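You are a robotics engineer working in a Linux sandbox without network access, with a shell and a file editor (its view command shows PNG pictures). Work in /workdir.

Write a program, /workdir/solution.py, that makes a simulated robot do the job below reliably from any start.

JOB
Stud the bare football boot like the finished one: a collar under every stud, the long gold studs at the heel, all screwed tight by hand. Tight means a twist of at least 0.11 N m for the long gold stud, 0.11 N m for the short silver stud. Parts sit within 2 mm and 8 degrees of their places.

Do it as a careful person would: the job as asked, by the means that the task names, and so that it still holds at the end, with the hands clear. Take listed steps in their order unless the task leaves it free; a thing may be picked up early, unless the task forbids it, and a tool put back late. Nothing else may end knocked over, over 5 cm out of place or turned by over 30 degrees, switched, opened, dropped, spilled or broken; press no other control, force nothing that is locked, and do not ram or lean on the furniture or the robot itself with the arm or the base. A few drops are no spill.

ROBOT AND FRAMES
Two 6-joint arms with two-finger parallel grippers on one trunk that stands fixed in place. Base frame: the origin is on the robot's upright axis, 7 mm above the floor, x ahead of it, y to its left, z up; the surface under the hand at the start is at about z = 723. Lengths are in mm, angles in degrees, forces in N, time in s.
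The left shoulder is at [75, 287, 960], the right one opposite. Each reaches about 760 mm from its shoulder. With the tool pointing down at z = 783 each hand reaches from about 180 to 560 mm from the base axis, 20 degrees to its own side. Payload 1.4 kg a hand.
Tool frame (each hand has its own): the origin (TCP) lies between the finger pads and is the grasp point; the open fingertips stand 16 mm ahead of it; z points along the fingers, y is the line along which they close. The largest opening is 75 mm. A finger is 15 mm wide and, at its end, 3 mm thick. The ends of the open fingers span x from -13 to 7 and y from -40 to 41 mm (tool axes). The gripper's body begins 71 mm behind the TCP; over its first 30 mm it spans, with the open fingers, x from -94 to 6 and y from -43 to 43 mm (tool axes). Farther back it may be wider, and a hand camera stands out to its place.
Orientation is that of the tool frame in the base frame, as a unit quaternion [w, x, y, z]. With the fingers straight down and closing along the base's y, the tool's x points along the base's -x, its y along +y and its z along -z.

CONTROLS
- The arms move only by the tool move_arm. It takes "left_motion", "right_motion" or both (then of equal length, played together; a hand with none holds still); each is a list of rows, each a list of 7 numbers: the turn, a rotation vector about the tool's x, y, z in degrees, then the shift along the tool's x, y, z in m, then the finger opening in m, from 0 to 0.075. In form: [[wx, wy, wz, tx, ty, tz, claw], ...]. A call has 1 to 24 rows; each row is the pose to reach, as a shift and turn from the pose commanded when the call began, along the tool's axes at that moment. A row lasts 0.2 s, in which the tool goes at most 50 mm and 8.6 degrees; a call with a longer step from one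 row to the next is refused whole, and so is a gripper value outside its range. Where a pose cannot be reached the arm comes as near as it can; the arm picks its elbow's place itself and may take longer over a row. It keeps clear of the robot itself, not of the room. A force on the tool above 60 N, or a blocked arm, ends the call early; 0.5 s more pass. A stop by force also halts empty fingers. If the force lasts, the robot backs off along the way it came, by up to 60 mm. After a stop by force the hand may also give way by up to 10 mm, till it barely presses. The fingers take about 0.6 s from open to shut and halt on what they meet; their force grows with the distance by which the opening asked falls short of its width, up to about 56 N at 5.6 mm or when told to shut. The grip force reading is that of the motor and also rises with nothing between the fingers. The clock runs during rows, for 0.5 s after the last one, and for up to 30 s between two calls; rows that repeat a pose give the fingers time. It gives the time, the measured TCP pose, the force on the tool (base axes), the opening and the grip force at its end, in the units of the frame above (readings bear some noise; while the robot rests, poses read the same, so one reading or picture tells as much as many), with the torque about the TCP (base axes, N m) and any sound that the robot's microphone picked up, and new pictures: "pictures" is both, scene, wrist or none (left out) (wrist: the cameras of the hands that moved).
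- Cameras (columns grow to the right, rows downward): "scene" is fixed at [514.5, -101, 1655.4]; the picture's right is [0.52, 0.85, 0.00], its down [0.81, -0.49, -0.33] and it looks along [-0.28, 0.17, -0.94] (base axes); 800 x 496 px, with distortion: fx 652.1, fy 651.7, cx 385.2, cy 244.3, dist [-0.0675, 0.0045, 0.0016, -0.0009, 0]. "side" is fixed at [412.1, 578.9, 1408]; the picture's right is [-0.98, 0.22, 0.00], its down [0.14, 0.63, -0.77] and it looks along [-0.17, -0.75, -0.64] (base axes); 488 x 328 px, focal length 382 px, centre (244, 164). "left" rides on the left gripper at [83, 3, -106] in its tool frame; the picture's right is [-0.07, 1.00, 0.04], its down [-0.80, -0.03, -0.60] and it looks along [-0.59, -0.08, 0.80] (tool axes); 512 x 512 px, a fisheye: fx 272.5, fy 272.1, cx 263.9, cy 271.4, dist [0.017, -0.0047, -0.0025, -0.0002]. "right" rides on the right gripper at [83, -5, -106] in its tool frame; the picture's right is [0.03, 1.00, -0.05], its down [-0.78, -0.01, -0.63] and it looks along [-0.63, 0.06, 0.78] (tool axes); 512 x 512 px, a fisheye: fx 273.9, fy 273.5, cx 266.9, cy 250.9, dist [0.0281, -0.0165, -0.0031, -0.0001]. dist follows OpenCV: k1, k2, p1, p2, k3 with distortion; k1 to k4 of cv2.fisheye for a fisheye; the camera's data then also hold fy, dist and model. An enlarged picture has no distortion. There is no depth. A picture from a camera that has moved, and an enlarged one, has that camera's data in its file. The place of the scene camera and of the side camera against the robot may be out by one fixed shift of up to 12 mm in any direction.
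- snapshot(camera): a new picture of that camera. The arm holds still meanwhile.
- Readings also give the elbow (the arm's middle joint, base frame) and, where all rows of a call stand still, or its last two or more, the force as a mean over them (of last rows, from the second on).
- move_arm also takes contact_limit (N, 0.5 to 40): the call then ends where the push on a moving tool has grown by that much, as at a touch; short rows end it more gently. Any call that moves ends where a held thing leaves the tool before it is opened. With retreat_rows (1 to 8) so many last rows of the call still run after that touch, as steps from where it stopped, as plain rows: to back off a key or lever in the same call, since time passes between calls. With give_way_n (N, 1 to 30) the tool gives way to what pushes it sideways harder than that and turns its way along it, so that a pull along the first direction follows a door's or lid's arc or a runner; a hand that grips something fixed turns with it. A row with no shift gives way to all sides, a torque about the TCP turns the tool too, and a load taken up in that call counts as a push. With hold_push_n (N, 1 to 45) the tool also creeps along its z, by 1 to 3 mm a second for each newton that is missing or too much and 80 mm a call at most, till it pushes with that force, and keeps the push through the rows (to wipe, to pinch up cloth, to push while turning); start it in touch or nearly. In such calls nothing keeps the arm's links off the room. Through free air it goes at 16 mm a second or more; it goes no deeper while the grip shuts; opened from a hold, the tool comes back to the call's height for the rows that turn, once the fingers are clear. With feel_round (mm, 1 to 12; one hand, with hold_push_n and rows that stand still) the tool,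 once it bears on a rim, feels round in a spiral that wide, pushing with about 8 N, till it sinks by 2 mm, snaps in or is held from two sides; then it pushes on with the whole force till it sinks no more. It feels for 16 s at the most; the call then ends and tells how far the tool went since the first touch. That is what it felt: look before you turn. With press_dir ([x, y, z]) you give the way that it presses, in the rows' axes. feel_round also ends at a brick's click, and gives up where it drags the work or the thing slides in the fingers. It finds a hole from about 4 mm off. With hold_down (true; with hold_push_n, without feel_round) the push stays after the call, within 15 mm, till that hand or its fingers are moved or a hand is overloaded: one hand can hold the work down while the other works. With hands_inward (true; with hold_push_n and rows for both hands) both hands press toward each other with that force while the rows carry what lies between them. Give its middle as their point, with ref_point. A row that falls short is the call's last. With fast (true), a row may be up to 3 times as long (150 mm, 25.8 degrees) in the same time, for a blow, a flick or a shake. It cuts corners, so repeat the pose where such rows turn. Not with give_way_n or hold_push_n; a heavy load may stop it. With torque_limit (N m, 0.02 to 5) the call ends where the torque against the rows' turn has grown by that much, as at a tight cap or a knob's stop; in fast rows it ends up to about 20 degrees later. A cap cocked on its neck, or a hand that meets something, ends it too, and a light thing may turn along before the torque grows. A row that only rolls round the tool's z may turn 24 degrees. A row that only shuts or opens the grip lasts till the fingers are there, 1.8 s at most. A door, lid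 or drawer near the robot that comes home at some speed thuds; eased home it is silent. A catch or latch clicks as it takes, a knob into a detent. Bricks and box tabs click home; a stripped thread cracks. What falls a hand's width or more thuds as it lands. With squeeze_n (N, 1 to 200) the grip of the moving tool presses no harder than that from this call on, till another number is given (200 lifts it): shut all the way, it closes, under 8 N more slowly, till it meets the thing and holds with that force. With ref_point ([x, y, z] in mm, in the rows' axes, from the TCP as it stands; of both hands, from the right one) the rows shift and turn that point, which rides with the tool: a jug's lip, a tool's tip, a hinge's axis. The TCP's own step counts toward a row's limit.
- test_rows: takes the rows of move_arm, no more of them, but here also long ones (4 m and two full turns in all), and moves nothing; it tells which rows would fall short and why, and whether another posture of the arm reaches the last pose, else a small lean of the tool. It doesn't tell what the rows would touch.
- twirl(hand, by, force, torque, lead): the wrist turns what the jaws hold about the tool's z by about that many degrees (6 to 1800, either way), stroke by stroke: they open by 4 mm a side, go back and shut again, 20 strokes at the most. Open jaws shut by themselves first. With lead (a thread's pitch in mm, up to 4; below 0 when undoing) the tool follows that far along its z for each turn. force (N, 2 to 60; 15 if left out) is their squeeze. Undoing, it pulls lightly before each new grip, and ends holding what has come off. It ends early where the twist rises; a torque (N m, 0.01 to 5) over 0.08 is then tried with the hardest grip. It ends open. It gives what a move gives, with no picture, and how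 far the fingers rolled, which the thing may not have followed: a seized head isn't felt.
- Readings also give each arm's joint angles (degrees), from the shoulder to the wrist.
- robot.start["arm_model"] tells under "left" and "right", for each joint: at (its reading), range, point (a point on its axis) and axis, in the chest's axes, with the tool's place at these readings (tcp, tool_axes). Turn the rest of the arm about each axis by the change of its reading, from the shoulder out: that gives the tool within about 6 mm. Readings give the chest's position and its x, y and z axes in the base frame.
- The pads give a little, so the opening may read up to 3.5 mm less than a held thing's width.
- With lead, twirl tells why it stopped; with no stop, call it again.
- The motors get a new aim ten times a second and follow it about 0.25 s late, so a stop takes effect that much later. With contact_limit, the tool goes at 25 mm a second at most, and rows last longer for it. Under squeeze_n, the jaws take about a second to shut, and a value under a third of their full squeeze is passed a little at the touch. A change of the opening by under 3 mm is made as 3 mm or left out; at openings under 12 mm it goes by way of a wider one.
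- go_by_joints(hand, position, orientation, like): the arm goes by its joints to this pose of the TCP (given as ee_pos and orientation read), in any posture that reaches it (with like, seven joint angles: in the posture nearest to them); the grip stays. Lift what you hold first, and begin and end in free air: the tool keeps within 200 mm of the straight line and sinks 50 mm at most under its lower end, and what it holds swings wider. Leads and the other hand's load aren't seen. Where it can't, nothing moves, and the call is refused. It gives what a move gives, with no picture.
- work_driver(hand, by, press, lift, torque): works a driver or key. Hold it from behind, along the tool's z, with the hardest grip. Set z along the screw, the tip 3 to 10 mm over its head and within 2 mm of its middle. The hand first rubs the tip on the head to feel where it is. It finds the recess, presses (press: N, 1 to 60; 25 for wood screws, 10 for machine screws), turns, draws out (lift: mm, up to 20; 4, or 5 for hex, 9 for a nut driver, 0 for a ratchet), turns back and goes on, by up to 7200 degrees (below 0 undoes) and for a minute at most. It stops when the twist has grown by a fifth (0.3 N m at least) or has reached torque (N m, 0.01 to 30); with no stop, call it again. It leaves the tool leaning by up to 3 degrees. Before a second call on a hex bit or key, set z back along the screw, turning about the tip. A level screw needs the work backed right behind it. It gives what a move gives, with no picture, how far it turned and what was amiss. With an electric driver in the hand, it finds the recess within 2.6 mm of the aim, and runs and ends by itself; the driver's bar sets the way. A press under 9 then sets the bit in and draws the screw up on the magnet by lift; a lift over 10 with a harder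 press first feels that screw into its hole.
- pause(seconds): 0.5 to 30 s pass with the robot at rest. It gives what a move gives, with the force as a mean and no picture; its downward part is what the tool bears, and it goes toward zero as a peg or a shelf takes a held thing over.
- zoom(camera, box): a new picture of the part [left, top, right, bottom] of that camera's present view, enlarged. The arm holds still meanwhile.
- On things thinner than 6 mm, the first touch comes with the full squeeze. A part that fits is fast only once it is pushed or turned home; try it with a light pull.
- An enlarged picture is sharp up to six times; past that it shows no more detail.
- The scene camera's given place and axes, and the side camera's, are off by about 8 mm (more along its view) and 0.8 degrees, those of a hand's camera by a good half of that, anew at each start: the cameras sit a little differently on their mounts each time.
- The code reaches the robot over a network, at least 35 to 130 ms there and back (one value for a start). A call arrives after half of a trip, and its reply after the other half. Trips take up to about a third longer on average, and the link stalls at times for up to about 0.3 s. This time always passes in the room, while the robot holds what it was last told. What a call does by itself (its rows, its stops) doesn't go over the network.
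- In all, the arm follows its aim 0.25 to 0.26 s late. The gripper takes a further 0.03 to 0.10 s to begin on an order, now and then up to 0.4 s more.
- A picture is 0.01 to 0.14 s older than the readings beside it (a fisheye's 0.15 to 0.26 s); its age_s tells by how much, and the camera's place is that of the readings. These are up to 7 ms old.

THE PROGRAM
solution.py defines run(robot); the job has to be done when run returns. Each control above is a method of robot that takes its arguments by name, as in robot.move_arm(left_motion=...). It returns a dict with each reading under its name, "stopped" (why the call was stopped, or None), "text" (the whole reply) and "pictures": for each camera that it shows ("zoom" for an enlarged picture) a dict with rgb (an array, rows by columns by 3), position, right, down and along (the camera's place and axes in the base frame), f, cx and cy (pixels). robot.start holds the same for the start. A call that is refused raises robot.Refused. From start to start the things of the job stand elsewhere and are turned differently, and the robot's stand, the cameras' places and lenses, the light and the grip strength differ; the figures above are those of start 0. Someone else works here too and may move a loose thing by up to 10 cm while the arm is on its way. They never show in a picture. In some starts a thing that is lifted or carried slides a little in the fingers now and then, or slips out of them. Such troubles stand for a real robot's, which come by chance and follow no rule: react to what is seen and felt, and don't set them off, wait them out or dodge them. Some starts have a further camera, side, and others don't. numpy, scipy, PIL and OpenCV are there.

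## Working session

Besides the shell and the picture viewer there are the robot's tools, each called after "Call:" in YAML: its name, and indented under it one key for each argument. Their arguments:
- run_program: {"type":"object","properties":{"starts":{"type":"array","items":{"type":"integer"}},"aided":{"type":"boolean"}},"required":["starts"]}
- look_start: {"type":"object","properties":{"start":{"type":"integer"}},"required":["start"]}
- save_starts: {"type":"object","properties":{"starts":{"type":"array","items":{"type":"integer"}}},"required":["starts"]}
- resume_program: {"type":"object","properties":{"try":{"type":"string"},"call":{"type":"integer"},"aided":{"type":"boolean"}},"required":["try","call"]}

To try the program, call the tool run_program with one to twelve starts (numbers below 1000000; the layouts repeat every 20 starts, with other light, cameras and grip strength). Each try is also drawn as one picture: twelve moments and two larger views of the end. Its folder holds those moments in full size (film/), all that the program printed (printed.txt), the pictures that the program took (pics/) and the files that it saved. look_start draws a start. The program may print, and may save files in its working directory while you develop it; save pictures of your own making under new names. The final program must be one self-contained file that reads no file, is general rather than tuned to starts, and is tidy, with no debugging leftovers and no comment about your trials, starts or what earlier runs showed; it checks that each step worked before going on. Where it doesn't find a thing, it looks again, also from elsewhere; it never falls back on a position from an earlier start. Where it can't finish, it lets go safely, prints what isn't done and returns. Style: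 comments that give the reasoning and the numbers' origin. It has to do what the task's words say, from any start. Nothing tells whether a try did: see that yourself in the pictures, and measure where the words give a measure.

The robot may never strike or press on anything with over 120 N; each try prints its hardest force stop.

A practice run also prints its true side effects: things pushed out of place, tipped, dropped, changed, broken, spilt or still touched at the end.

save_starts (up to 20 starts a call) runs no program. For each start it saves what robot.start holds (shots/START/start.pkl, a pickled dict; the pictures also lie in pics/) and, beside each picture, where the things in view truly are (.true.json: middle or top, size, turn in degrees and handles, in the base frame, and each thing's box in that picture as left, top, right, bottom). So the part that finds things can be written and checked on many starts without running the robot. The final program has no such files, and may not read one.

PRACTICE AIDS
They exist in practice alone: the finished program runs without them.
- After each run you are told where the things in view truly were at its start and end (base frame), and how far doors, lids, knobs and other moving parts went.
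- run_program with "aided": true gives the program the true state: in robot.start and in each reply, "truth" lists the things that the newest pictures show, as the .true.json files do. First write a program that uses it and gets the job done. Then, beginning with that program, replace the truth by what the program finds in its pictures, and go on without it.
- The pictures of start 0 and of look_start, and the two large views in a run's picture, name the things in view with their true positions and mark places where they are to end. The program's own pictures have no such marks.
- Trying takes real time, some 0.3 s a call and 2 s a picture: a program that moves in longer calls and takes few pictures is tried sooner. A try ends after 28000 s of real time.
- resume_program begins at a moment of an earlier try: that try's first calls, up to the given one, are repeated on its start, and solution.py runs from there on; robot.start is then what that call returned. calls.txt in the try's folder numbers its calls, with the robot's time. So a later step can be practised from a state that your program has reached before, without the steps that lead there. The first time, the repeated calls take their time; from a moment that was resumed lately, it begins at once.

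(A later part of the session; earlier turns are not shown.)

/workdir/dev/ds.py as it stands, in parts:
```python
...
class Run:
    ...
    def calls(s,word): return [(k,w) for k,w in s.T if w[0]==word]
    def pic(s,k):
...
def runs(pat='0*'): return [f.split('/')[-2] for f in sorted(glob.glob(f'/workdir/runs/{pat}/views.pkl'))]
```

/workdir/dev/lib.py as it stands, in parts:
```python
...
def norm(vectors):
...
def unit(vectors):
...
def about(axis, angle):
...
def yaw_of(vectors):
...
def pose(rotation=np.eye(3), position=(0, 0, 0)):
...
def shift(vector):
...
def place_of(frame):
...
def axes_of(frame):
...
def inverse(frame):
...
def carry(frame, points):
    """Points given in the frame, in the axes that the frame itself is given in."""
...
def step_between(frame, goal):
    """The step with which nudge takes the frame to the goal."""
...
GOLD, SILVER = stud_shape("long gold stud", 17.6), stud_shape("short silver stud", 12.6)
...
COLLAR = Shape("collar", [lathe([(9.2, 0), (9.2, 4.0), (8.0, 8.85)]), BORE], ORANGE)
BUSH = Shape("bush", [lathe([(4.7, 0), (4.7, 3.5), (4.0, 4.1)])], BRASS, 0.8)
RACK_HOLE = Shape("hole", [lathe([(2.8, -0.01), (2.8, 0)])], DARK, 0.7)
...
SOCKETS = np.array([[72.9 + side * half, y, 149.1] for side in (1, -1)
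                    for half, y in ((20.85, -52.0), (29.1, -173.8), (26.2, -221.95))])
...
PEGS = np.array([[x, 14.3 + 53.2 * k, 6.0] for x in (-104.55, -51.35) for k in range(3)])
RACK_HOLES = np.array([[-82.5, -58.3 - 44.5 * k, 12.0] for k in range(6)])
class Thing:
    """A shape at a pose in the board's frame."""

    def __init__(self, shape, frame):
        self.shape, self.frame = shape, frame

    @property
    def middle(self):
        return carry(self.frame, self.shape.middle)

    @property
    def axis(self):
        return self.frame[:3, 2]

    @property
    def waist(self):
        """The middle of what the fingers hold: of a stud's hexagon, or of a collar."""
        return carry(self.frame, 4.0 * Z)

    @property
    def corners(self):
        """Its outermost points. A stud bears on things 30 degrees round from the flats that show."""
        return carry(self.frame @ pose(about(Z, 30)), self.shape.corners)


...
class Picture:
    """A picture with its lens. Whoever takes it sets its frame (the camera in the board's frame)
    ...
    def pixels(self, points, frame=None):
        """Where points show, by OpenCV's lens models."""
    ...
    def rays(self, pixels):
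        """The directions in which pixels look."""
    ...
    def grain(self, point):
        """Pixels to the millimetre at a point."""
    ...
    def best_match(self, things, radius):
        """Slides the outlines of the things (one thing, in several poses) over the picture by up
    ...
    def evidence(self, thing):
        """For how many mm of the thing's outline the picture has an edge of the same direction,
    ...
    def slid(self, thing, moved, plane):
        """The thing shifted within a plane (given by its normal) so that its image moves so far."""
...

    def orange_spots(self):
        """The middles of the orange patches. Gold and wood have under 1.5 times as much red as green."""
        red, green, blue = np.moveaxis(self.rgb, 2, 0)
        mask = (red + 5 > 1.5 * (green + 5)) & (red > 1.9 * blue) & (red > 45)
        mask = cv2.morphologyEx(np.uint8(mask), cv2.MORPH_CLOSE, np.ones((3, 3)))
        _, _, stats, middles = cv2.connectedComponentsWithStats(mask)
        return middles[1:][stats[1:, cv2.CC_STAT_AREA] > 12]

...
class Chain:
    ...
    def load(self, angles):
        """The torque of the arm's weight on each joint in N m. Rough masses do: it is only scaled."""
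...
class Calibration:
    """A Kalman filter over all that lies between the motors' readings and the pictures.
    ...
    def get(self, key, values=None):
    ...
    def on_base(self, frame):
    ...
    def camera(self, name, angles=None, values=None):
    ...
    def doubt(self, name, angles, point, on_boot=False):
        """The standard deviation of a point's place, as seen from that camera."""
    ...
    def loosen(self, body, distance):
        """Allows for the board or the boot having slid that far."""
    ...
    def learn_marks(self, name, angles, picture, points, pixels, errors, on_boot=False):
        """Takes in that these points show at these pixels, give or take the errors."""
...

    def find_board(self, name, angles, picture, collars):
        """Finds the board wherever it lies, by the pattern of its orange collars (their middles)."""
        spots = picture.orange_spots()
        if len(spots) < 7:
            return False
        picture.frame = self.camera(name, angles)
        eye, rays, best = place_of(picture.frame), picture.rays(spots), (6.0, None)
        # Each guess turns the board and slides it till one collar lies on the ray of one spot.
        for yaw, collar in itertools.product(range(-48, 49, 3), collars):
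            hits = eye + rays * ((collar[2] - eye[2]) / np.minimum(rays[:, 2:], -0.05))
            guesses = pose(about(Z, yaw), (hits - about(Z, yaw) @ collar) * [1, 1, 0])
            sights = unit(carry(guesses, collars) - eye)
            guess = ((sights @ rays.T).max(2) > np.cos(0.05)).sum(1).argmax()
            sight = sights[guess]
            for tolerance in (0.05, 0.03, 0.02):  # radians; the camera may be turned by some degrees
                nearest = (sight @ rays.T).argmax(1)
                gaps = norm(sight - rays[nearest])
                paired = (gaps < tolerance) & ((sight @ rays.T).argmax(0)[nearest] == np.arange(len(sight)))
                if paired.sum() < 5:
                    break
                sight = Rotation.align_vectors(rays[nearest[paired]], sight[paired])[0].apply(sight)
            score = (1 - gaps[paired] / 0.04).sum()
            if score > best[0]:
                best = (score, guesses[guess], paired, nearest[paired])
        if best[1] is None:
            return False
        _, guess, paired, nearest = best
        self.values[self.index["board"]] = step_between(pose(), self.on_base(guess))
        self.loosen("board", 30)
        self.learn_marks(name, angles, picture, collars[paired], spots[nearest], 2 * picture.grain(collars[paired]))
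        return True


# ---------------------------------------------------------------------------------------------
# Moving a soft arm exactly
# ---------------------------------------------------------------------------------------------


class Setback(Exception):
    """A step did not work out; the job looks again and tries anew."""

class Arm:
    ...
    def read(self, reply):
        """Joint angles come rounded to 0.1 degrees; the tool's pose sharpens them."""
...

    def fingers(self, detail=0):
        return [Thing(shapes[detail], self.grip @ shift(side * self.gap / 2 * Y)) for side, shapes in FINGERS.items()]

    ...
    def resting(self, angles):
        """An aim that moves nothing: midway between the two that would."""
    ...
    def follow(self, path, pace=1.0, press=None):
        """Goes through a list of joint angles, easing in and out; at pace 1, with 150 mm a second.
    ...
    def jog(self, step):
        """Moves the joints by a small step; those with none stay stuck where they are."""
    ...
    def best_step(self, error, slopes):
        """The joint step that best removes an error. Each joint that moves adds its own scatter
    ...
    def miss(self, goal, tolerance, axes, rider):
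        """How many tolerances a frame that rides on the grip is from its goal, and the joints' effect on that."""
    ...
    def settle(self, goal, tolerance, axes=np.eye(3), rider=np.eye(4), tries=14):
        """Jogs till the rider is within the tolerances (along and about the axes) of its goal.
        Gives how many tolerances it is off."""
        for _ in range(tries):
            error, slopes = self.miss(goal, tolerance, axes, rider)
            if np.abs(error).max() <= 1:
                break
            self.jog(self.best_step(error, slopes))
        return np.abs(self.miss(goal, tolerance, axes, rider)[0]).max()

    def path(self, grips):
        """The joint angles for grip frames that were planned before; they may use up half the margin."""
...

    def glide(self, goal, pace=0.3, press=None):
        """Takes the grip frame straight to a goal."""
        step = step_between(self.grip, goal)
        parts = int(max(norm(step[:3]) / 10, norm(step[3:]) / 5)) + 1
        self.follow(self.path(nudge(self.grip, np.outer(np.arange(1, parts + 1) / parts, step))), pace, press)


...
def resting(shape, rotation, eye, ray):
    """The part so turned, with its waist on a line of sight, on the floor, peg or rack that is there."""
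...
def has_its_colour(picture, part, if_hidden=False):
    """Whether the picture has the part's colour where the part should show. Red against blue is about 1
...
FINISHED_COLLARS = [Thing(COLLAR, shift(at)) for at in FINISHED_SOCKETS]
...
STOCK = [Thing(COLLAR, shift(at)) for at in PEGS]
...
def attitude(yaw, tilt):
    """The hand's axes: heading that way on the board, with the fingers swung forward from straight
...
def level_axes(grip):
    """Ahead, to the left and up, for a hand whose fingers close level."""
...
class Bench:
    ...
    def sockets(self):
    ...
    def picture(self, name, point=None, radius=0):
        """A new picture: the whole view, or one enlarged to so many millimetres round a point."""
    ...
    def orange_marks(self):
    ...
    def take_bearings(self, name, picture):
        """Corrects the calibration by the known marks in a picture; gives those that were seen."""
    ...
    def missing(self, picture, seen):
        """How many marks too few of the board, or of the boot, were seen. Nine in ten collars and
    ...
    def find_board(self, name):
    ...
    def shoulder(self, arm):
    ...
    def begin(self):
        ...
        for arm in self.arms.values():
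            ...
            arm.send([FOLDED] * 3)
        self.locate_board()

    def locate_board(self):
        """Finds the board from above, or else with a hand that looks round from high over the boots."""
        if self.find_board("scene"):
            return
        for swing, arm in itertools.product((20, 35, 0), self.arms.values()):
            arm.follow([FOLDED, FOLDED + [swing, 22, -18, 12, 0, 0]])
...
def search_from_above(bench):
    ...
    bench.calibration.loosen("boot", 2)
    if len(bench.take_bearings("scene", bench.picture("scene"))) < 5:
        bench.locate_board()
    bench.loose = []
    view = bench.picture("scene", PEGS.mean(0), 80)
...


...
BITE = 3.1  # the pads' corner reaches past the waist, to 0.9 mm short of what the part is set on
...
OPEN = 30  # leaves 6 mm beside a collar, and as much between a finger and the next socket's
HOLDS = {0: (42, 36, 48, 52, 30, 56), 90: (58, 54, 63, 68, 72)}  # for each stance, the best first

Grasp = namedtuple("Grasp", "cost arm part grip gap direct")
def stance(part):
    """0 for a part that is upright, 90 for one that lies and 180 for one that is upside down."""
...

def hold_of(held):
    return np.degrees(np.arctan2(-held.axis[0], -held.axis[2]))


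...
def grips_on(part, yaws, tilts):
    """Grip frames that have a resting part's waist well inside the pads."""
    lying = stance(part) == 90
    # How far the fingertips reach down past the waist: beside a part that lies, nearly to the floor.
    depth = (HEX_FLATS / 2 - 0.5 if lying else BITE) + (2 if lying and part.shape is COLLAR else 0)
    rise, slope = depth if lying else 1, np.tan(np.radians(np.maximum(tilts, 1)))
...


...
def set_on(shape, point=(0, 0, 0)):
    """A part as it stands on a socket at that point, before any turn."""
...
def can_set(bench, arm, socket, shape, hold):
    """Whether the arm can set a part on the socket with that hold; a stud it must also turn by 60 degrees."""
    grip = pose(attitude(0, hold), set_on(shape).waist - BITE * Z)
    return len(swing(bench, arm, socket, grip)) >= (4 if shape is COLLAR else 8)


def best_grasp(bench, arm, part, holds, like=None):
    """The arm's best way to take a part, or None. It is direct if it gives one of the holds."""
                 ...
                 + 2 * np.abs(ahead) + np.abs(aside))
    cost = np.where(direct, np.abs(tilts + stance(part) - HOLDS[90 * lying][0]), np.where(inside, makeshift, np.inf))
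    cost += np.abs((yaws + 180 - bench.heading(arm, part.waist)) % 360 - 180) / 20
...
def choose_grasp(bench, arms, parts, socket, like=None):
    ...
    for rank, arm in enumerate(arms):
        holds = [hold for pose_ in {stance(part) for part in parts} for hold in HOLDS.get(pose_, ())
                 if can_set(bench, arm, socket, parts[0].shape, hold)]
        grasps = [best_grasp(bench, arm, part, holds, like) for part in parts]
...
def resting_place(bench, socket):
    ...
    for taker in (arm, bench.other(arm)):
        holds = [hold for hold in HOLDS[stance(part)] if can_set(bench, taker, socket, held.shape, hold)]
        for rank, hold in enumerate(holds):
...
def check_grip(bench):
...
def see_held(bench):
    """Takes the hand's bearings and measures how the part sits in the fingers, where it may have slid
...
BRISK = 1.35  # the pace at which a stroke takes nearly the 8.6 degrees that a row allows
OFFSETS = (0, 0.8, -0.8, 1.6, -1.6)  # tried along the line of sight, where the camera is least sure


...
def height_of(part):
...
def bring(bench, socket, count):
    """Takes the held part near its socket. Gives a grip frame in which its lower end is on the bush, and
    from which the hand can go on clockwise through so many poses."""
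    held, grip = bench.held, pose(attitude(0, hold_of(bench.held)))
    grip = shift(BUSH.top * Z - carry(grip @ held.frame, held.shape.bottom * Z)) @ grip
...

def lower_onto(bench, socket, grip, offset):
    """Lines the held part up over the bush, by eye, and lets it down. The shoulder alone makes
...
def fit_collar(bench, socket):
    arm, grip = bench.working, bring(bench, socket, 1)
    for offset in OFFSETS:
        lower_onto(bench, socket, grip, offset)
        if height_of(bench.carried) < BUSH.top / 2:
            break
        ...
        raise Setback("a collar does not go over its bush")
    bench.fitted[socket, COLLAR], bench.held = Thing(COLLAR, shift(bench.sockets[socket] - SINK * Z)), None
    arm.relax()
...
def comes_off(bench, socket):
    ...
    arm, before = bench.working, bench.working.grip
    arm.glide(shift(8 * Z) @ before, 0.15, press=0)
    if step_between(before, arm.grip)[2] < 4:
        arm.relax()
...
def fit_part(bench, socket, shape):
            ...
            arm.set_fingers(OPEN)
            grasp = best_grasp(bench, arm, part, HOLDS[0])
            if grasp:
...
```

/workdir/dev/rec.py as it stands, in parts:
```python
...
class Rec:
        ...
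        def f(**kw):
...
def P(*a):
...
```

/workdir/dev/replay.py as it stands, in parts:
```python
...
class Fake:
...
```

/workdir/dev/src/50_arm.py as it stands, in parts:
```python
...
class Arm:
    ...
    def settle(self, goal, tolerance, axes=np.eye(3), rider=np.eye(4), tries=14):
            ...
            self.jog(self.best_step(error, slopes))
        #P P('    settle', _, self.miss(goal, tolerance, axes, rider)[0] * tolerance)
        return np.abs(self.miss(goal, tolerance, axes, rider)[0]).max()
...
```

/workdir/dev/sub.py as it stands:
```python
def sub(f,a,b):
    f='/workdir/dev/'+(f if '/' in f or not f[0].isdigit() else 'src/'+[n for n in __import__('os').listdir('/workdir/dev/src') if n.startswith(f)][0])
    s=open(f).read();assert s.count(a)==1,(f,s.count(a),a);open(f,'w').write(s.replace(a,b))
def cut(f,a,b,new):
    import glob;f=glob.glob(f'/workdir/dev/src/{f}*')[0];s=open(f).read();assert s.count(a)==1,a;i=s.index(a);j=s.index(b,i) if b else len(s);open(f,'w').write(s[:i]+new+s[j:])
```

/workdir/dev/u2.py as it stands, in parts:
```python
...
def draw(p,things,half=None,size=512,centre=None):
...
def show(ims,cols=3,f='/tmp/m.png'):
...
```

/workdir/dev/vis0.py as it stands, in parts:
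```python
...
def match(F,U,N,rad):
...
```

```bash
cd /workdir && cat > /tmp/b4.py <<'E'
from ds import *
def held(p):
    part=p.held;side=p.v['arms'][p.v['working']][0][:3,1]
    ahead = unit(np.cross(side, np.cross(part.waist - place_of(p.frame), side)));axes=np.c_[ahead, side, np.cross(ahead, side)];fits=[]
    part=Thing(part.shape,p.frame@inverse(p.v['before'])@part.frame)
    for swings, trust in (([0], 1), ([8, 16, 26, 38], 0.85), ([-8, -16, -26, -38], 0.85)):
        frames = pose(about(side, np.array(swings)), part.waist) @ shift(-part.waist) @ part.frame
        _, guess, moved = p.best_match([Thing(part.shape, f) for f in frames], 6)
        fit = p.fit(p.slid(guess, moved, ahead), [1, 0.5, 1, 1, 1 if trust == 1 else 4, 3], axes)
        fits.append((p.evidence(fit),step_between(part.frame,fit.frame)[3:]@side))
    return np.array(fits).T.ravel()
def hyp(p,part,radius):
    eye=place_of(p.frame);ray=unit(part.waist-eye);o=[]
    for lean,yaws in ((0,[0]),(180,[0]),*itertools.product([90],np.arange(0,360,7.5).reshape(6,-1))):
        _,guess,moved=p.best_match([resting(COLLAR,about(Z,y)@about(Y,lean),eye,ray) for y in yaws],radius)
        guess=resting(COLLAR,axes_of(guess.frame),eye,p.rays(p.pixels(guess.waist)+moved)[0]);f=p.fit(guess,[1,1,.1,.5,.5,5]);o.append(p.evidence(f)*has_its_colour(p,guess))
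        if not lean: d=norm(f.waist-part.waist)
    return [o[0],o[1],max(o[2:]),d,has_its_colour(p,part),p.evidence(part)]
def one(n):
    R=Run(n);H=[(k,*held(R.pic(k))) for k,w in R.calls('held') if R.V[k]['held'][0]=='collar' and k%3==0 or (n,k)==('020_start32',194)][:14]
    E=[];S=[]
    for k,w in R.calls('examine'):
        st=[c for c in STOCK if norm(c.waist-R.V[k]['point'])<.1]
        if st: E.append((k,*hyp(R.pic(k),st[0],8)))
    k=min(k for k,v in R.V.items() if v['name']=='scene' and v['point'] is not None);p=R.pic(k);S=[(k,*hyp(p,c,2)) for c in STOCK]
    return n,np.array(H),np.array(E),np.array(S)
O=Pool(2).map(one,runs(),1);pickle.dump(O,open('/tmp/b4.pkl','wb'))
for n,H,E,S in O:
    r=lambda A:(A[:,2:4].max(1)/np.maximum(A[:,1],1))
    print(n,*[f'{t} min {A[:,1].min():.0f} med {np.median(A[:,1]):.0f} rival {r(A).max():.2f}@{A[r(A).argmax(),0]:.0f}' for t,A in zip(('held','| exam','| scene'),(H,E,S)) if len(A)],'col',int(S[:,5].sum()))
E
timeout 570 dev/py /tmp/b4.py
```

```text
018_start20 held min 35 med 36 rival 1.01@207 | exam min 59 med 61 rival 0.16@151 | scene min 80 med 81 rival 0.39@34 col 6
018_start21 held min 41 med 41 rival 1.00@93 | scene min -0 med 0 rival -0.00@40 col 0
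018_start22 held min 37 med 42 rival 1.02@291 | exam min 58 med 59 rival 0.15@438 | scene min 74 med 90 rival 0.59@31 col 6
018_start23 held min 38 med 39 rival 1.04@252 | exam min 61 med 64 rival 0.14@265 | scene min 84 med 86 rival 0.38@34 col 6
018_start24 held min 37 med 37 rival 1.04@357 | exam min 62 med 62 rival 0.15@275 | scene min 0 med 0 rival -0.00@260 col 6
018_start25 held min 19 med 43 rival 1.40@291 | exam min 60 med 63 rival 0.20@60 | scene min 75 med 76 rival 0.40@47 col 6
018_start26 | scene min 85 med 86 rival 0.43@35 col 6
018_start27 | exam min 63 med 65 rival 0.17@97 | scene min 73 med 84 rival 0.67@50 col 6
018_start28 held min 38 med 41 rival 1.00@198 | exam min 59 med 63 rival 0.13@218 | scene min 81 med 83 rival 0.39@32 col 6
018_start29 held min 37 med 43 rival 1.00@108 | exam min 62 med 64 rival 0.12@89 | scene min 76 med 78 rival 0.35@36 col 6
018_start30 held min 41 med 42 rival 1.01@117 | exam min 61 med 64 rival 0.15@171 | scene min 67 med 68 rival 0.22@78 col 6
018_start31 | exam min 64 med 65 rival 0.15@61 | scene min 80 med 81 rival 0.34@36 col 6
019_start32 held min 31 med 33 rival 1.05@516 | exam min 50 med 63 rival 0.21@422 | scene min 81 med 83 rival 0.39@34 col 6
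019_start34 held min 33 med 39 rival 1.05@324 | scene min -0 med 0 rival -0.00@34 col 0
019_start35 held min 35 med 40 rival 1.02@345 | exam min 60 med 61 rival 0.13@670 | scene min 83 med 84 rival 0.41@33 col 6
019_start37 held min 36 med 38 rival 1.03@318 | exam min 61 med 64 rival 0.12@292 | scene min 86 med 89 rival 0.46@34 col 6
020_start32 held min 13 med 33 rival 3.09@198 | exam min 63 med 64 rival 0.04@77 | scene min 81 med 83 rival 0.38@34 col 6
020_start34 held min 34 med 38 rival 1.01@123 | scene min -0 med 0 rival -0.00@36 col 0
020_start35 held min 40 med 40 rival 1.01@288 | exam min 58 med 63 rival 0.15@82 | scene min 83 med 84 rival 0.42@31 col 6
023_start34 held min 34 med 36 rival 1.03@168 | scene min -0 med 0 rival -0.00@33 col 0
```

```bash
cd /workdir && cat > /tmp/b5.py <<'E'
from ds import *
O={o[0]:o for o in pickle.load(open('/tmp/b4.pkl','rb'))}
for n in ('020_start32','018_start25'):
    H=O[n][1];print(H[H[:,2:4].max(1)>1.1*H[:,1]],H[H[:,0]==194])
R=Run('023_start34');p=R.pic(33);print(O['023_start34'][3])
ims=[draw(p,STOCK,90,440,PEGS.mean(0))];p=R.pic(32);ims.append(draw(p,STOCK+FINISHED_COLLARS+[Thing(BUSH,shift(s)) for s in SOCKETS]+[Thing(RACK_HOLE,shift(s)) for s in RACK_HOLES],340,880,np.zeros(3))[220:660]);cv2.imwrite('/tmp/m.png',np.hstack(ims))
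print([(k,v['name']) for k,v in R.V.items() if k<36 and v['name']=='scene'],R.V[32]['values'][:16],R.V[33]['values'][:16])
E
timeout 570 dev/py /tmp/b5.py; dev/tr 023_start34 0 66 'view' | tail -22
```

```text
[[198.    13.1   13.1   40.45  -0.22  -0.2  -28.03]
 [249.    15.8   15.8   41.75   0.06   0.1  -26.94]
 [273.    15.3   15.8   42.25   0.06   0.11 -27.01]
 [306.    15.45  15.1   41.6   -0.02   0.05 -25.95]] [[194.    34.8   13.1   35.3    0.09  28.25   0.09]]
[[291.    19.25  13.55  26.95  -0.19  10.44  -7.45]] []
[[ 33.    -0.    -0.    -0.     2.25   0.   -39.85]
 [ 33.    -0.    -0.    -0.     2.57   0.   -40.85]
 [ 33.    -0.    -0.    -0.     2.28   0.   -41.35]
 [ 33.    -0.    -0.    -0.     2.31   0.   -41.85]
 [ 33.    -0.    -0.    -0.     1.12   0.   -40.5 ]
 [ 33.    -0.    -0.    -0.     1.18   0.   -41.5 ]]
[(5, 'scene'), (32, 'scene'), (33, 'scene'), (34, 'scene'), (35, 'scene')] [405.26   4.4  732.3   -0.02   0.38  -1.42   0.97   0.01   0.11  -0.01   0.     0.     0.     0.     0.     0.  ] [401.65   6.98 729.23  -0.26   0.56  -0.83   0.97   0.01   0.11  -0.01  -2.32 -13.79 -64.38   0.28   0.86   0.19]
[8] STEP 0 collar time 4.70
[30] SURVEY right 7 scale 96.93 board [405.26 4.4 732.3 -.02 .38 -1.42] eye [-1.14 -1.85 -4.18 -.01 .46 -.] fr [.56 .51 .41 .56 .94 .94]
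[43] found scene short silver stud [80.57 171.58 159.02] [.02 -. 1.] 28.65
[43] found scene short silver stud [82.76 114.09 159.] [.01 .02 1.] 27.55
[43] found scene short silver stud [-65.68 -123.69 12.99] [.01 .02 1.] 23.55
[43] found scene long gold stud [134.99 -50.53 13.57] [-.01 -.07 -1.] 23.20
[43] found scene long gold stud [139.37 -205.32 12.99] [-.02 .04 1.] 17.80
[43] found scene short silver stud [-30.18 -154.1 6.13] [-.14 -.99 .04] 15.25
[43] found scene collar [-28.53 56.32 4.87] [.01 -.01 -1.] 14.45
[43] grasp right collar [-28.53 56.32 4.87] cost 103.16 gap 33 yaw .00 tilt 42.00 False
[46] look 3 missing -2 [.39 -.05 -.78] boot [-.57 1.56 -.26]
[47] examine collar .00 [. . 4.] [.01 -.01 -1.] [. . 1.]
[47] SETBACK a collar is no longer where it was seen
[47] STEP 0 collar time 89.00
[63] found scene short silver stud [79.33 174.74 159.03] [.03 -.02 1.] 34.65
[63] found scene short silver stud [81.81 117.2 159.] [.02 .01 1.] 30.30
[63] found scene short silver stud [-64.97 -119.31 12.99] [.01 .02 1.] 24.05
[63] found scene long gold stud [140.39 -200.2 12.99] [-.06 .05 1.] 23.15
[63] found scene collar [-89.45 62.22 4.89] [.01 -.01 -1.] 15.45
[63] found scene long gold stud [134.37 -46.4 13.] [-.05 .03 1.] 14.90
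[63] found scene short silver stud [-52.41 -6.59 6.06] [1. -.03 -.07] 11.75
[63] grasp right collar [-89.45 62.22 4.89] cost 104.37 gap 33 yaw 130.00 tilt 42.00 False
```

View /tmp/m.png

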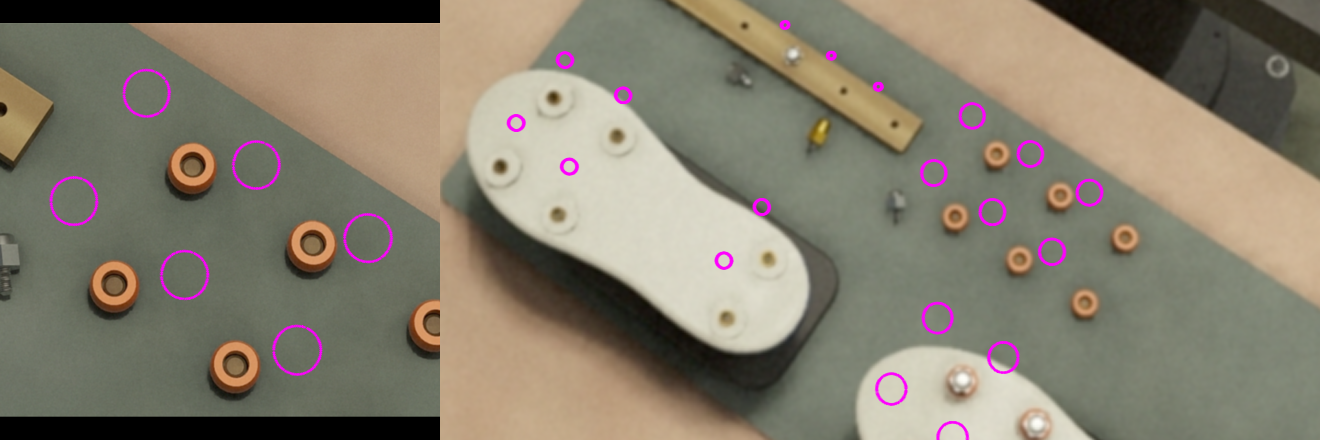

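```bash
cd /workdir && cat > /tmp/b6.py <<'E'
from ds import *
for d in sorted(glob.glob('/workdir/runs/01[389]_*'))+sorted(glob.glob('/workdir/runs/01[012]_*')):
    try: F=Fake(d,14)
    except Exception: continue
    ks=[k for k,l in enumerate(F.log) if l[0]=='snapshot' and l[1]['camera']=='scene']
    if not ks: continue
    o=[]
    for rg,rb in ((1.5,1.9),(1.4,1.8),(1.32,1.7),(1.7,2.2)):
        p=Picture(F.get(ks[0])['pictures']['scene']);red,green,blue=np.moveaxis(p.rgb,2,0)
        mask=cv2.morphologyEx(np.uint8((red+5>rg*(green+5))&(red>rb*blue)&(red>45)),cv2.MORPH_CLOSE,np.ones((3,3)));_,_,st,mid=cv2.connectedComponentsWithStats(mask);sp=mid[1:][st[1:,4]>12];p.orange_spots=lambda:sp
        c=Calibration(F.start);C=np.array([m.middle for m in FINISHED_COLLARS+STOCK]);ok=c.find_board('scene',None,p,C)
        o.append('%d:%d'%(len(sp),ok and (norm(p.pixels(C)[:,None]-sp).min(1)<4).sum()))
    print(d[-7:],*o,end=' | ')
E
timeout 570 dev/py /tmp/b6.py
```

```text
start12 12:12 12:12 13:12 9:9 | start13 13:12 14:12 15:12 12:12 | start18 14:12 14:12 15:12 14:12 | _start3 4:0 8:0 9:0 0:0 | _start4 11:11 14:11 13:11 8:8 | _start6 10:10 10:10 12:10 7:7 | start20 12:12 13:12 13:12 12:12 | start21 3:0 11:7 10:7 0:0 | start22 11:11 11:11 12:11 5:0 | start23 10:9 10:10 11:10 0:0 | start24 7:0 13:9 16:11 1:0 | start25 12:12 12:12 13:12 12:12 | start26 11:11 11:11 11:11 12:11 | start27 12:12 14:12 14:12 10:10 | start28 12:12 13:12 14:12 12:12 | start29 12:12 17:12 23:12 12:12 | start30 13:12 13:12 13:12 13:12 | start31 13:12 24:12 20:12 12:12 | start32 12:12 13:12 18:12 12:12 | start34 7:0 7:0 18:8 0:0 | start35 13:12 12:12 12:12 10:10 | start37 13:12 14:12 16:12 12:12 | _start2 12:12 13:12 14:12 9:9 | _start2 12:12 13:12 14:12 9:9 | _start2 12:12 13:12 14:12 10:10 | 
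```

```bash
cd /workdir && cat > /tmp/b7.py <<'E'
from ds import *
def spots(p,th):
    red,green,blue=np.moveaxis(np.log(p.rgb+8),2,0)
    r=np.minimum(red-green,2*(red-green)-.25*(red-blue));bump=cv2.morphologyEx(r,cv2.MORPH_TOPHAT,np.ones((int(p.size[0]/14),)*2))
    mask=cv2.morphologyEx(np.uint8((bump>th)&(red-blue>.45)&(r>.2)),cv2.MORPH_CLOSE,np.ones((5,5)));_,_,st,mid=cv2.connectedComponentsWithStats(mask);return mid[1:][st[1:,4]>12],r
if __name__=='__main__':
  ims=[]
  for n in ('013_start3','018_start21','018_start24','019_start34'):
    F=Fake('/workdir/runs/'+n,14);k=[k for k,l in enumerate(F.log) if l[0]=='snapshot' and l[1]['camera']=='scene'][0];p=Picture(F.get(k)['pictures']['scene']);sp,r=spots(p,.1)
    im=np.uint8(p.rgb[:,:,::-1]).copy()
    for s in sp: cv2.circle(im,tuple(np.int32(s)),14,(255,0,255))
    ims.append(cv2.resize(im,None,fx=.8,fy=.8,interpolation=cv2.INTER_AREA))
  show(ims,2)
E
timeout 570 dev/py /tmp/b7.py
```

```text
(no output)
```

View /tmp/m.png

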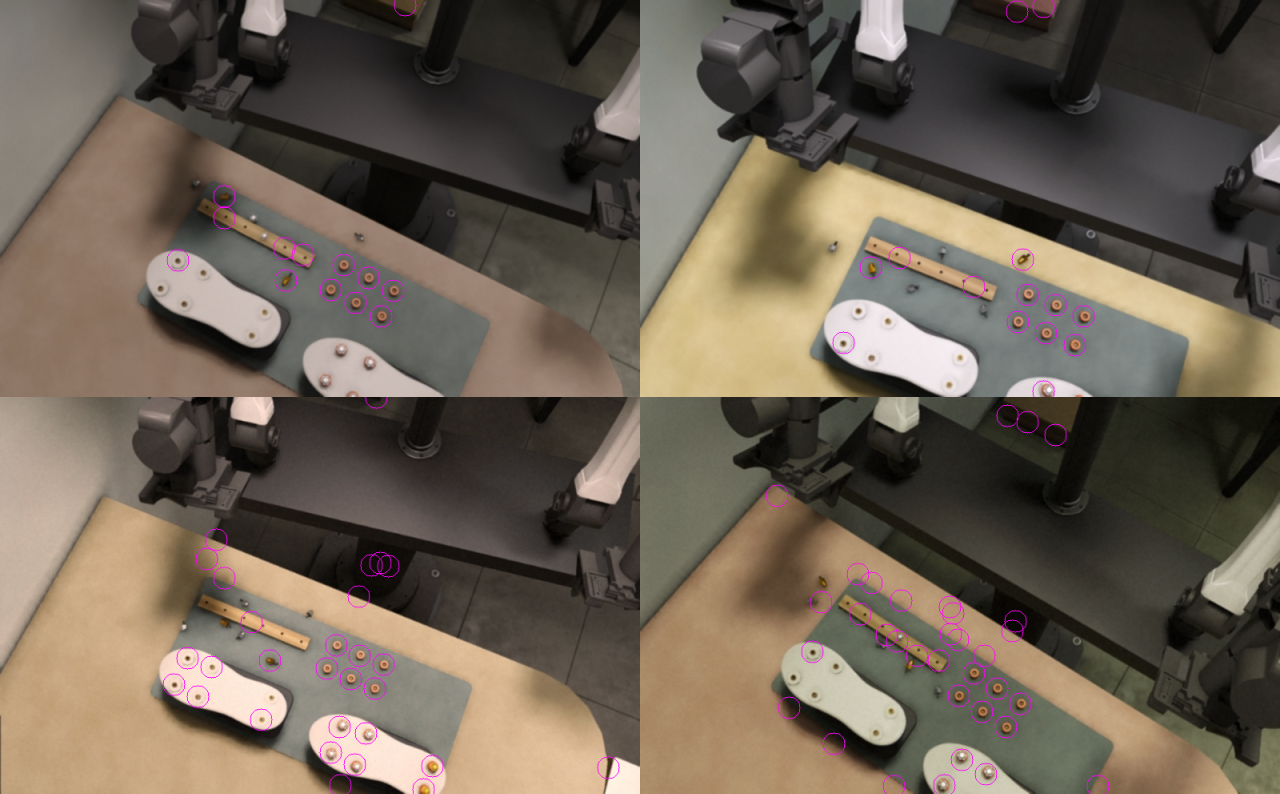

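```bash
cd /workdir && cat > /tmp/e3.py <<'E'
from sub import *
cut('30','    def orange_spots','        mask = cv2.morph','''    def orange_spots(self, redness):
        """The middles of the patches that have so many times as much red as green."""
        red, green, blue = np.moveaxis(self.rgb, 2, 0)
        mask = (red + 5 > redness * (green + 5)) & (red > 1.27 * redness * blue) & (red > 45)
''')
cut('45','    def find_board',None,'''    def find_board(self, name, angles, picture, collars):
        """Finds the board wherever it lies, by the pattern of its orange collars (their middles)."""
        picture.frame = self.camera(name, angles)
        # Gold and wood have under 1.5 times as much red as green; so has a collar in a bright, cool light.
        matches = [match_pattern(picture, collars, picture.orange_spots(redness)) for redness in (1.5, 1.35)]
        score, guess, points, pixels = max(matches, key=lambda match: match[0])
        if score < 5.5:  # the six on their pegs will just do
            return False
        if norm(carry(guess, points) - points).mean() > 3 * self.doubt(name, angles, points.mean(0)) or self.lessons == []:
            self.values[self.index["board"]] = step_between(pose(), self.on_base(guess))
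            self.loosen("board", 30)
        self.learn_marks(name, angles, picture, points, pixels, 2 * picture.grain(points))
        return True


def match_pattern(picture, points, spots):
    """The turn and slide of the board that best brings its points onto spots of the picture. Gives about
    how many it brings there, that move, and the points and spots that it pairs."""
    best = (0.0, None, None, None)
    if len(spots) < 6:
        return best
    eye, rays = place_of(picture.frame), picture.rays(spots)
    # Each guess turns the board and slides it till one point lies on the ray of one spot.
    for yaw, point in itertools.product(range(-48, 49, 3), points):
        hits = eye + rays * ((point[2] - eye[2]) / np.minimum(rays[:, 2:], -0.05))
        guesses = pose(about(Z, yaw), (hits - about(Z, yaw) @ point) * [1, 1, 0])
        sights = unit(carry(guesses, points) - eye)
        guess = ((sights @ rays.T).max(2) > np.cos(0.05)).sum(1).argmax()
        sight = sights[guess]
        for tolerance in (0.05, 0.03, 0.02):  # radians; the camera may be turned by some degrees
            nearest = (sight @ rays.T).argmax(1)
            gaps = norm(sight - rays[nearest])
            paired = (gaps < tolerance) & ((sight @ rays.T).argmax(0)[nearest] == np.arange(len(sight)))
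            if paired.sum() < 5:
                break
            sight = Rotation.align_vectors(rays[nearest[paired]], sight[paired])[0].apply(sight)
        score = (1 - gaps[paired] / 0.04).sum()
        if score > best[0]:
            best = (score, guesses[guess], points[paired], spots[nearest[paired]])
    return best


''')
E
dev/py /tmp/e3.py; python3 dev/build.py lib; cat > /tmp/b6.py <<'E'
from ds import *
def one(d):
    try: F=Fake(d,14)
    except Exception: return ''
    ks=[k for k,l in enumerate(F.log) if l[0]=='snapshot' and l[1]['camera']=='scene']
    if not ks: return ''
    b=Bench(F)
    for a in b.arms.values(): a.read([l[2] for l in F.log[:ks[0]] if 'left_ee_pos' in l[2]][-1])
    F.k=ks[0]-1;p=b.picture('scene');sc=[match_pattern(p,b.orange_marks(),p.orange_spots(r))[0] for r in (1.5,1.35)]
    ok=b.calibration.find_board('scene',None,p,b.orange_marks());seen=ok and b.take_bearings('scene',p)
    return '%s %.1f %.1f %s'%(d[-7:],*sc,ok and (len(seen),int(b.missing(p,seen))))
print(' | '.join(filter(None,Pool(2).map(one,sorted(glob.glob('/workdir/runs/01[389]_*'))))))
E
timeout 570 dev/py /tmp/b6.py
```

```text
start12 11.4 11.4 (24, -12) | start13 10.5 10.7 (24, -12) | start18 11.3 11.2 (24, -12) | _start3 0.0 6.0 (21, -12) | _start4 10.1 10.1 (23, -12) | _start6 9.6 9.8 (22, -12) | start20 11.8 11.6 (24, -12) | start21 0.0 6.6 (19, -12) | start22 10.7 10.7 (23, -12) | start23 8.6 9.7 (22, -12) | start24 5.3 10.5 (24, -12) | start25 11.5 11.3 (18, -12) | start26 10.8 10.8 (23, -12) | start27 11.6 11.5 (24, -12) | start28 11.4 11.4 (24, -12) | start29 11.5 11.6 (20, -12) | start30 11.1 11.2 (18, -12) | start31 11.4 11.3 (24, -12) | start32 11.6 11.6 (24, -12) | start34 5.6 7.5 (21, -12) | start35 11.6 11.8 (22, -8) | start37 11.5 11.4 (23, -12)
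```

```bash
cd /workdir && cat > /tmp/e4.py <<'E'
from sub import *
sub('45','''        if norm(carry(guess, points) - points).mean() > 3 * self.doubt(name, angles, points.mean(0)) or self.lessons == []:
''','''        displaced = norm(carry(guess, points) - points).mean() > 3 * self.doubt(name, angles, points.mean(0))
        if displaced or self.lessons is not None:
''')
sub('70','''        self.locate_board()

    def locate_board(self):
        """Finds the board from above, or else with a hand that looks round from high over the boots."""
        if self.find_board("scene"):
            return
''','''        if not self.find_board("scene"):
            self.look_round()

    def look_round(self):
        """Finds the board with a hand, from high over the boots."""
''')
sub('75','''    if len(bench.take_bearings("scene", bench.picture("scene"))) < 5:
        bench.locate_board()
''','''    sure = bench.calibration.doubt("scene", None, PEGS[0]) < 8
    if not (sure and len(bench.take_bearings("scene", bench.picture("scene"))) >= 8 or bench.find_board("scene")):
        bench.look_round()
        return
''')
# holds
sub('80','''HOLDS = {0: (42, 36, 48, 52, 30, 56), 90: (58, 54, 63, 68, 72)}  # for each stance, the best first
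''','''SETTING_TILTS = {0: (42, 36, 48, 52, 30, 56), 90: (58, 54, 63, 68, 72), 180: ()}  # by stance, the best first
LEANS = {COLLAR: 10, GOLD: 0, SILVER: 0}  # how far a part leans back toward the hand as it is set on
''')
sub('80','''def hold_of(held):''','''def holds_for(part):
    """The holds that a grasp on a resting part should give, the best first."""
    return [tilt - LEANS[part.shape] for tilt in SETTING_TILTS[stance(part)]]


def hold_of(held):''')
sub('80','grip = pose(attitude(0, hold), set_on(shape).waist - BITE * Z)','grip = pose(attitude(0, hold + LEANS[shape]), set_on(shape).waist - BITE * Z)')
sub('80','''    lying = stance(part) == 90
    tilts = [*np.subtract(HOLDS[90], 90), 0, 8, 15, 30, 44] if lying else [*HOLDS[0], 15, 0]
''','''    lying, proper = stance(part) == 90, [hold - stance(part) for hold in holds_for(part)] or [42, 52, 30]
    tilts = proper + ([0, 8, 15, 30, 44] if lying else [15, 0])
''')
sub('80','np.abs(tilts + stance(part) - HOLDS[90 * lying][0])','np.abs(tilts - proper[0])')
sub('80','''        holds = [hold for pose_ in {stance(part) for part in parts} for hold in HOLDS.get(pose_, ())
                 if can_set''','''        holds = [hold for hold in {hold for part in parts for hold in holds_for(part)}
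                 if can_set''')
sub('80','for hold in HOLDS[stance(part)] if','for hold in holds_for(part) if')
sub('90','best_grasp(bench, arm, part, HOLDS[0])','best_grasp(bench, arm, part, holds_for(part))')
# arm
cut('50','        for _ in range(tries):\n            error, slopes = self.miss','        #P P(\'    settle','''        urgency = np.ones(6)
        for _ in range(tries):
            error, slopes = self.miss(goal, tolerance, axes, rider)
            if np.abs(error).max() <= 1:
                break
            self.jog(self.best_step(urgency * error, urgency[:, None] * slopes))
            urgency[3:] *= np.where(np.abs(error[3:]) > 1, 1.5, 1)  # a turn that stays wrong takes the coarser joints
''')
sub('50','''    def glide(''','''    def sink(self, distance, ahead=0):
        """Lowers the grip with the shoulder alone, and swings it ahead with the wrist: joints that
        stay stuck cannot spoil the aim. Where it is held up, the arm presses with 0.3 N for each mm."""
        slopes = self.slopes()[:3, [1, 3]]
        step = np.linalg.lstsq(slopes, distance * unit(slopes[:, 0]) + ahead * self.outward, rcond=None)[0]
        self.follow([self.angles + step @ np.eye(6)[[1, 3]]], 0.1, press=0)

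    def glide(''')
sub('50','''    def fingers(self''','''    @property
    def outward(self):
        """The level direction away from the shoulder."""
        return unit(np.cross(self.slopes()[3:, 1], Z))

    def fingers(self''')
# fitting
sub('90','OFFSETS = (0, 0.8, -0.8, 1.6, -1.6)  # tried along the line of sight, where the camera is least sure\n','')
sub('90','held, grip = bench.held, pose(attitude(0, hold_of(bench.held)))','held, grip = bench.held, pose(attitude(0, hold_of(bench.held) + LEANS[bench.held.shape]))')
cut('90','def lower_onto','    bench.fitted[socket, COLLAR], bench.held = Thing','''def lower_onto(bench, socket, grip, offset, leeway):
    """Lines the held part up over the bush, by eye, and lets it down. It is to land at an offset from
    the bush's middle, give or take the leeway ahead and sideways."""
    arm, shape, (ahead, side, _) = bench.working, bench.held.shape, level_axes(grip).T
    up, hover = -unit(arm.slopes(angles=arm.path(grip))[:3, 1]), 5 if shape is COLLAR else 7
    axes = np.c_[unit(np.cross(side, up)), unit(np.cross(up, np.cross(side, up))), up]
    for look in range(10):
        picture = see_held(bench)
        top, end = bench.sockets[socket] + BUSH.top * Z + offset, bench.held.frame @ shift(shape.bottom * Z)
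        goal = pose(attitude(yaw_of(ahead), hold_of(bench.held) + LEANS[shape]) @ axes_of(end), top + hover * up)
        off = (place_of(arm.grip @ end) - top) @ axes
        #P P('   off', off)
        if norm(step_between(arm.grip @ end, goal)[:5]) > 5:
            arm.glide(shift(up) @ goal @ inverse(end), 0.25)
        elif norm(off[:2] / leeway) > 1 + look / 5:
            arm.settle(goal, [*leeway, 1.5, 2.5, 2, 5], axes, end)
        else:
            break
    else:
        raise Setback(f"a {shape.name} could not be lined up with its socket")
    if shape is not COLLAR and not has_its_colour(picture, bench.fitted[socket, COLLAR], if_hidden=True):
        del bench.fitted[socket, COLLAR]
        raise Setback("a collar is gone from its socket")
    arm.sink(off[2] + 3 + (BUSH.top if shape is COLLAR else 0))
    #P P('   down', (place_of(arm.grip @ end) - top + offset) @ level_axes(grip))
    check_grip(bench)


def slides_on(bench, socket):
    """Pushes a collar that leans on the bush's near edge ahead. That edge then lies in its bore and
    guides it; let straight down, it would have to be right to within 0.3 mm."""
    for push in range(3):
        if push:
            bench.working.sink(7, ahead=1.5)
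        collar, top = bench.carried, bench.sockets[socket] + BUSH.top * Z
        #P P('   slid', (place_of(collar.frame) - top) @ level_axes(bench.working.grip), bench.working.grip[2, 3] - SOCKETS[0, 2])
        if norm((place_of(collar.frame) - top)[:2]) > 3.5:
            return False
        if height_of(collar) < BUSH.top - 1.7:
            return True
    return bench.working.grip[2, 3] < SOCKETS[0, 2] + 1  # it is caught, but the fingertips bear on the socket


def fit_collar(bench, socket):
    arm, grip = bench.working, bring(bench, socket, 1)
    for aside in (0, 0.7, -0.7):
        lower_onto(bench, socket, grip, aside * grip[:3, 1] - 1.2 * arm.outward, [0.6, 0.25])
        if slides_on(bench, socket):
            break
        arm.sink(-8)
    else:
        raise Setback("a collar does not go over its bush")
''')
sub('90','    arm.glide(shift(8 * Z) @ before, 0.15, press=0)\n','    arm.sink(-8)\n')
sub('90','''    for offset in OFFSETS:
        lower_onto(bench, socket, grip, offset)
        # From''','''    for ahead in (0, 0.8, -0.8, 1.6, -1.6):  # along the line of sight, where the camera is least sure
        lower_onto(bench, socket, grip, ahead * level_axes(grip)[:, 0], [0.25, 0.25])
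        # From''')
E
dev/py /tmp/e4.py; python3 dev/build.py lib; grep -n "HOLDS\|OFFSETS\|locate_board" dev/src/*; python3 - <<'E'
import glob,re,numpy as np
for f in sorted(glob.glob('/workdir/runs/01[89]_*/trace.txt')):
    L=open(f).read().split('\n');o=[]
    num=lambda l:np.array(re.search(r'\] .*?\[(.*?)\]',l).group(1).split(),float)
    for i,l in enumerate(L):
        if ' turned ' in l and ' pull ' in L[i+1]: o.append([*num(l),num(L[i+1])[2]])
    if o: o=np.array(o);c=o[:,3]<4;print(f[-21:-10],c.sum(),'/',len(o),np.median(o[c],0).round(2),o[c].std(0).round(2),'miss',o[~c].round(1).tolist())
E
grep -n -B9 "did not get down" runs/019_start32/trace.txt runs/020_start35/trace.txt | grep -v look | cut -d- -f3- | sed -E 's/ +/ /g' | cut -c1-150
```

```text
018_start20 6 / 6 [-0.25  0.86 -0.44  1.66] [0.57 1.08 0.18 0.2 ] miss []
018_start23 6 / 6 [ 0.01  0.57 -1.27  1.62] [0.72 0.49 0.21 0.38] miss []
018_start25 4 / 8 [-0.7  0.2 -1.9  2.5] [3.64 0.95 5.4  0.41] miss [[1.8, 3.8, 3.7, 7.0], [2.6, 3.3, 3.5, 6.9], [-1.1, 2.0, -0.5, 7.1], [0.6, 2.3, -0.9, 7.0]]
018_start28 3 / 3 [-0.23  0.81 -0.98  1.65] [0.29 0.49 0.02 0.08] miss []
018_start29 5 / 5 [-0.65  0.96 -1.19  0.75] [1.   0.47 0.47 0.36] miss []
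018_start30 3 / 4 [-0.38 -0.02 -2.42  3.04] [4.36 0.88 5.44 0.92] miss [[8.2, 2.9, 7.4, 5.8]]
019_start35 6 / 6 [-0.62  0.63 -0.28  1.15] [0.66 0.64 0.5  0.64] miss []
019_start37 5 / 6 [-0.92  0.7  -1.41  2.  ] [0.36 0.32 0.09 0.13] miss [[-0.4, 6.1, -4.6, 8.3]]
[382] STEP 3 collar time 54.40
[382] grasp left collar [-51.35 120.7 10. ] cost 0.04 gap 33 yaw -10.00 tilt 42.00 True
[386] examine collar 37.20 [ 0.28 -0.08 -0.21] [0. 0. 1.] [ 0.01 -0. 1. ]
[391] settle 2 [ 1.04 -0.96 1.8 -0.31 -0.36 -0.02]
[395] settle 1 [-0.35 0.01 -0.51 -0.07 0.27 -0.06]
[400] settle 4 [ 1.4 0.91 2.41 0.17 -0.21 0.17]
runs/019_start32/trace.txt:202:[400] SETBACK the fingers did not get down to their place

[1414] fitted collar 31.10 [ 0.54 -0.08 1.85] [-8.1 -1.77] free [-1.9 -0.07 1.24]
[1414] trouble a collar did not stay on its socket
[1423] settle 1 [ 0.17 -0.79 -1.56 0.14 0.12 -0.48]
[1428] settle 2 [ 0.08 -0.29 -0.36 -0.04 -0.13 -0.62]
[1433] settle 4 [-2.87 -0.17 -1.96 -0.32 0.23 0.14]
runs/019_start32/trace.txt:686:[1433] SETBACK the fingers did not get down to their place

[78] STEP 3 collar time 112.20
[78] grasp right collar [-104.55 120.7 10. ] cost 0.04 gap 33 yaw 60.00 tilt 42.00 True
[82] examine collar 39.55 [0.1 0.11 0.02] [0. 0. 1.] [0. 0. 1.]
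[88] settle 3 [ 0.43 0.03 0.24 -0.06 0.03 0.58]
[97] settle 6 [ 0.18 0.24 -0.34 -0.11 -0.03 -0.52]
[102] settle 4 [ 0.52 -0.26 2.19 -0.27 -0.16 -0.24]
runs/020_start35/trace.txt:59:[102] SETBACK the fingers did not get down to their place
```

```bash
cd /workdir && dev/py -c "
from sub import *
sub('85','axes, tries=5) > 3.5','axes, tries=8) > 3.5')"; grep -n "STEP\|SETBACK" runs/019_start37/trace.txt | tail -16 | cut -c1-150; n=$(grep "left the tool" runs/019_start37/trace.txt | head -1 | sed -E 's/\[([0-9]+)\].*/\1/'); dev/tr 019_start37 $((n-70)) $((n+5)) 'look|view|settle|resting'
```

```text
505:[822] STEP 3 long gold stud time 1068.30
653:[1159] STEP 1 short silver stud time 1564.90
772:[1381] STEP 2 short silver stud time 1915.70
909:[1633] STEP 4 short silver stud time 2308.60
1042:[1862] STEP 5 short silver stud time 2317.50
1099:[1948] SETBACK the left arm did not get to its aim: stopped in row 3 (left hand): the held thing left the tool; the commanded pose is now the mea
1100:[1948] STEP 5 short silver stud time 2317.50
1111:[1999] SETBACK a short silver stud is not on its socket
1112:[1999] STEP 5 short silver stud time 2317.50
1153:[2095] SETBACK the short silver stud no longer sits well in the fingers
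1154:[2095] STEP 5 short silver stud time 2980.00
1159:[2119] SETBACK the short silver stud no longer sits well in the fingers
1160:[2119] STEP 5 short silver stud time 2993.30
1168:[2153] SETBACK a short silver stud is no longer where it was seen
1169:[2153] STEP 5 short silver stud time 3021.90
1196:[2226] SETBACK a collar is gone from its socket
[1885] grasp left short silver stud [-62.43 179.74 7.23] cost 4.77 gap 29 yaw 80.09 tilt -32.00 True
[1889] examine short silver stud 48.05 [.21 .23 -1.33] [.17 .99 -.] [.6 .8 .]
[1889] grasp left short silver stud [-62.22 179.97 5.9] cost 104.10 gap 29 yaw 53.34 tilt 8.00 False
[1892] examine short silver stud 34.10 [.69 -.01 -.06] [.6 .8 .] [.6 .8 -.02]
[1901] closed 12.83 22.10 [-.51 .08 -.03 .01 .18 -.13]
[1902] aside [-91. 180. 1.92] 80.00
[1909] grasp left short silver stud [-91.05 187.87 7.25] cost 4.77 gap 29 yaw 80.26 tilt -32.00 True
[1912] examine short silver stud 44.00 [-.43 1.05 -1.26] [.17 .99 .01] [.16 .99 .01]
[1926] closed 12.83 18.60 [.13 -.09 .13 -.76 .16 -.44]
[1927] bring 5 short silver stud hold 57.23 run 9 corner [-1.74 . 13.53]
[1931] held [32.75 28.56 28.26] [.45 -.08 .03 .03 -.12] gap 12.83
[1931] off [-1.29 2.43 40.67]
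[1934] held [22.75 19.64 7.69] [-.17 .02 -. . .03] gap 12.83
[1934] off [.75 -.18 11.36]
[1939] held [24.6 20.91 21.04] [.1 -.01 -. -.01 .02] gap 12.83
[1939] off [.43 -.05 7.34]
[1946] held [24.1 20.91 19.04] [.1 -.01 .01 .02 -.07] gap 12.83
[1946] off [-.06 -.23 6.61]
[1947] down [-.11 -.99 3.58]
[1948] BALK [52.99 40.6 75.9 19.09 128.53 31.73] ["left joints allow a turn about the tool's z of: [150.0, -80.0]", 'heard: thud', 'stopped in row 3 (left hand): the held
[1948] trouble the left arm did not get to its aim: stopped in row 3 (left hand): the held thing left the tool; the commanded pose is now the measured one
[1948] SETBACK the left arm did not get to its aim: stopped in row 3 (left hand): the held thing left the tool; the commanded pose is now the measured one
[1948] STEP 5 short silver stud time 2317.50
```

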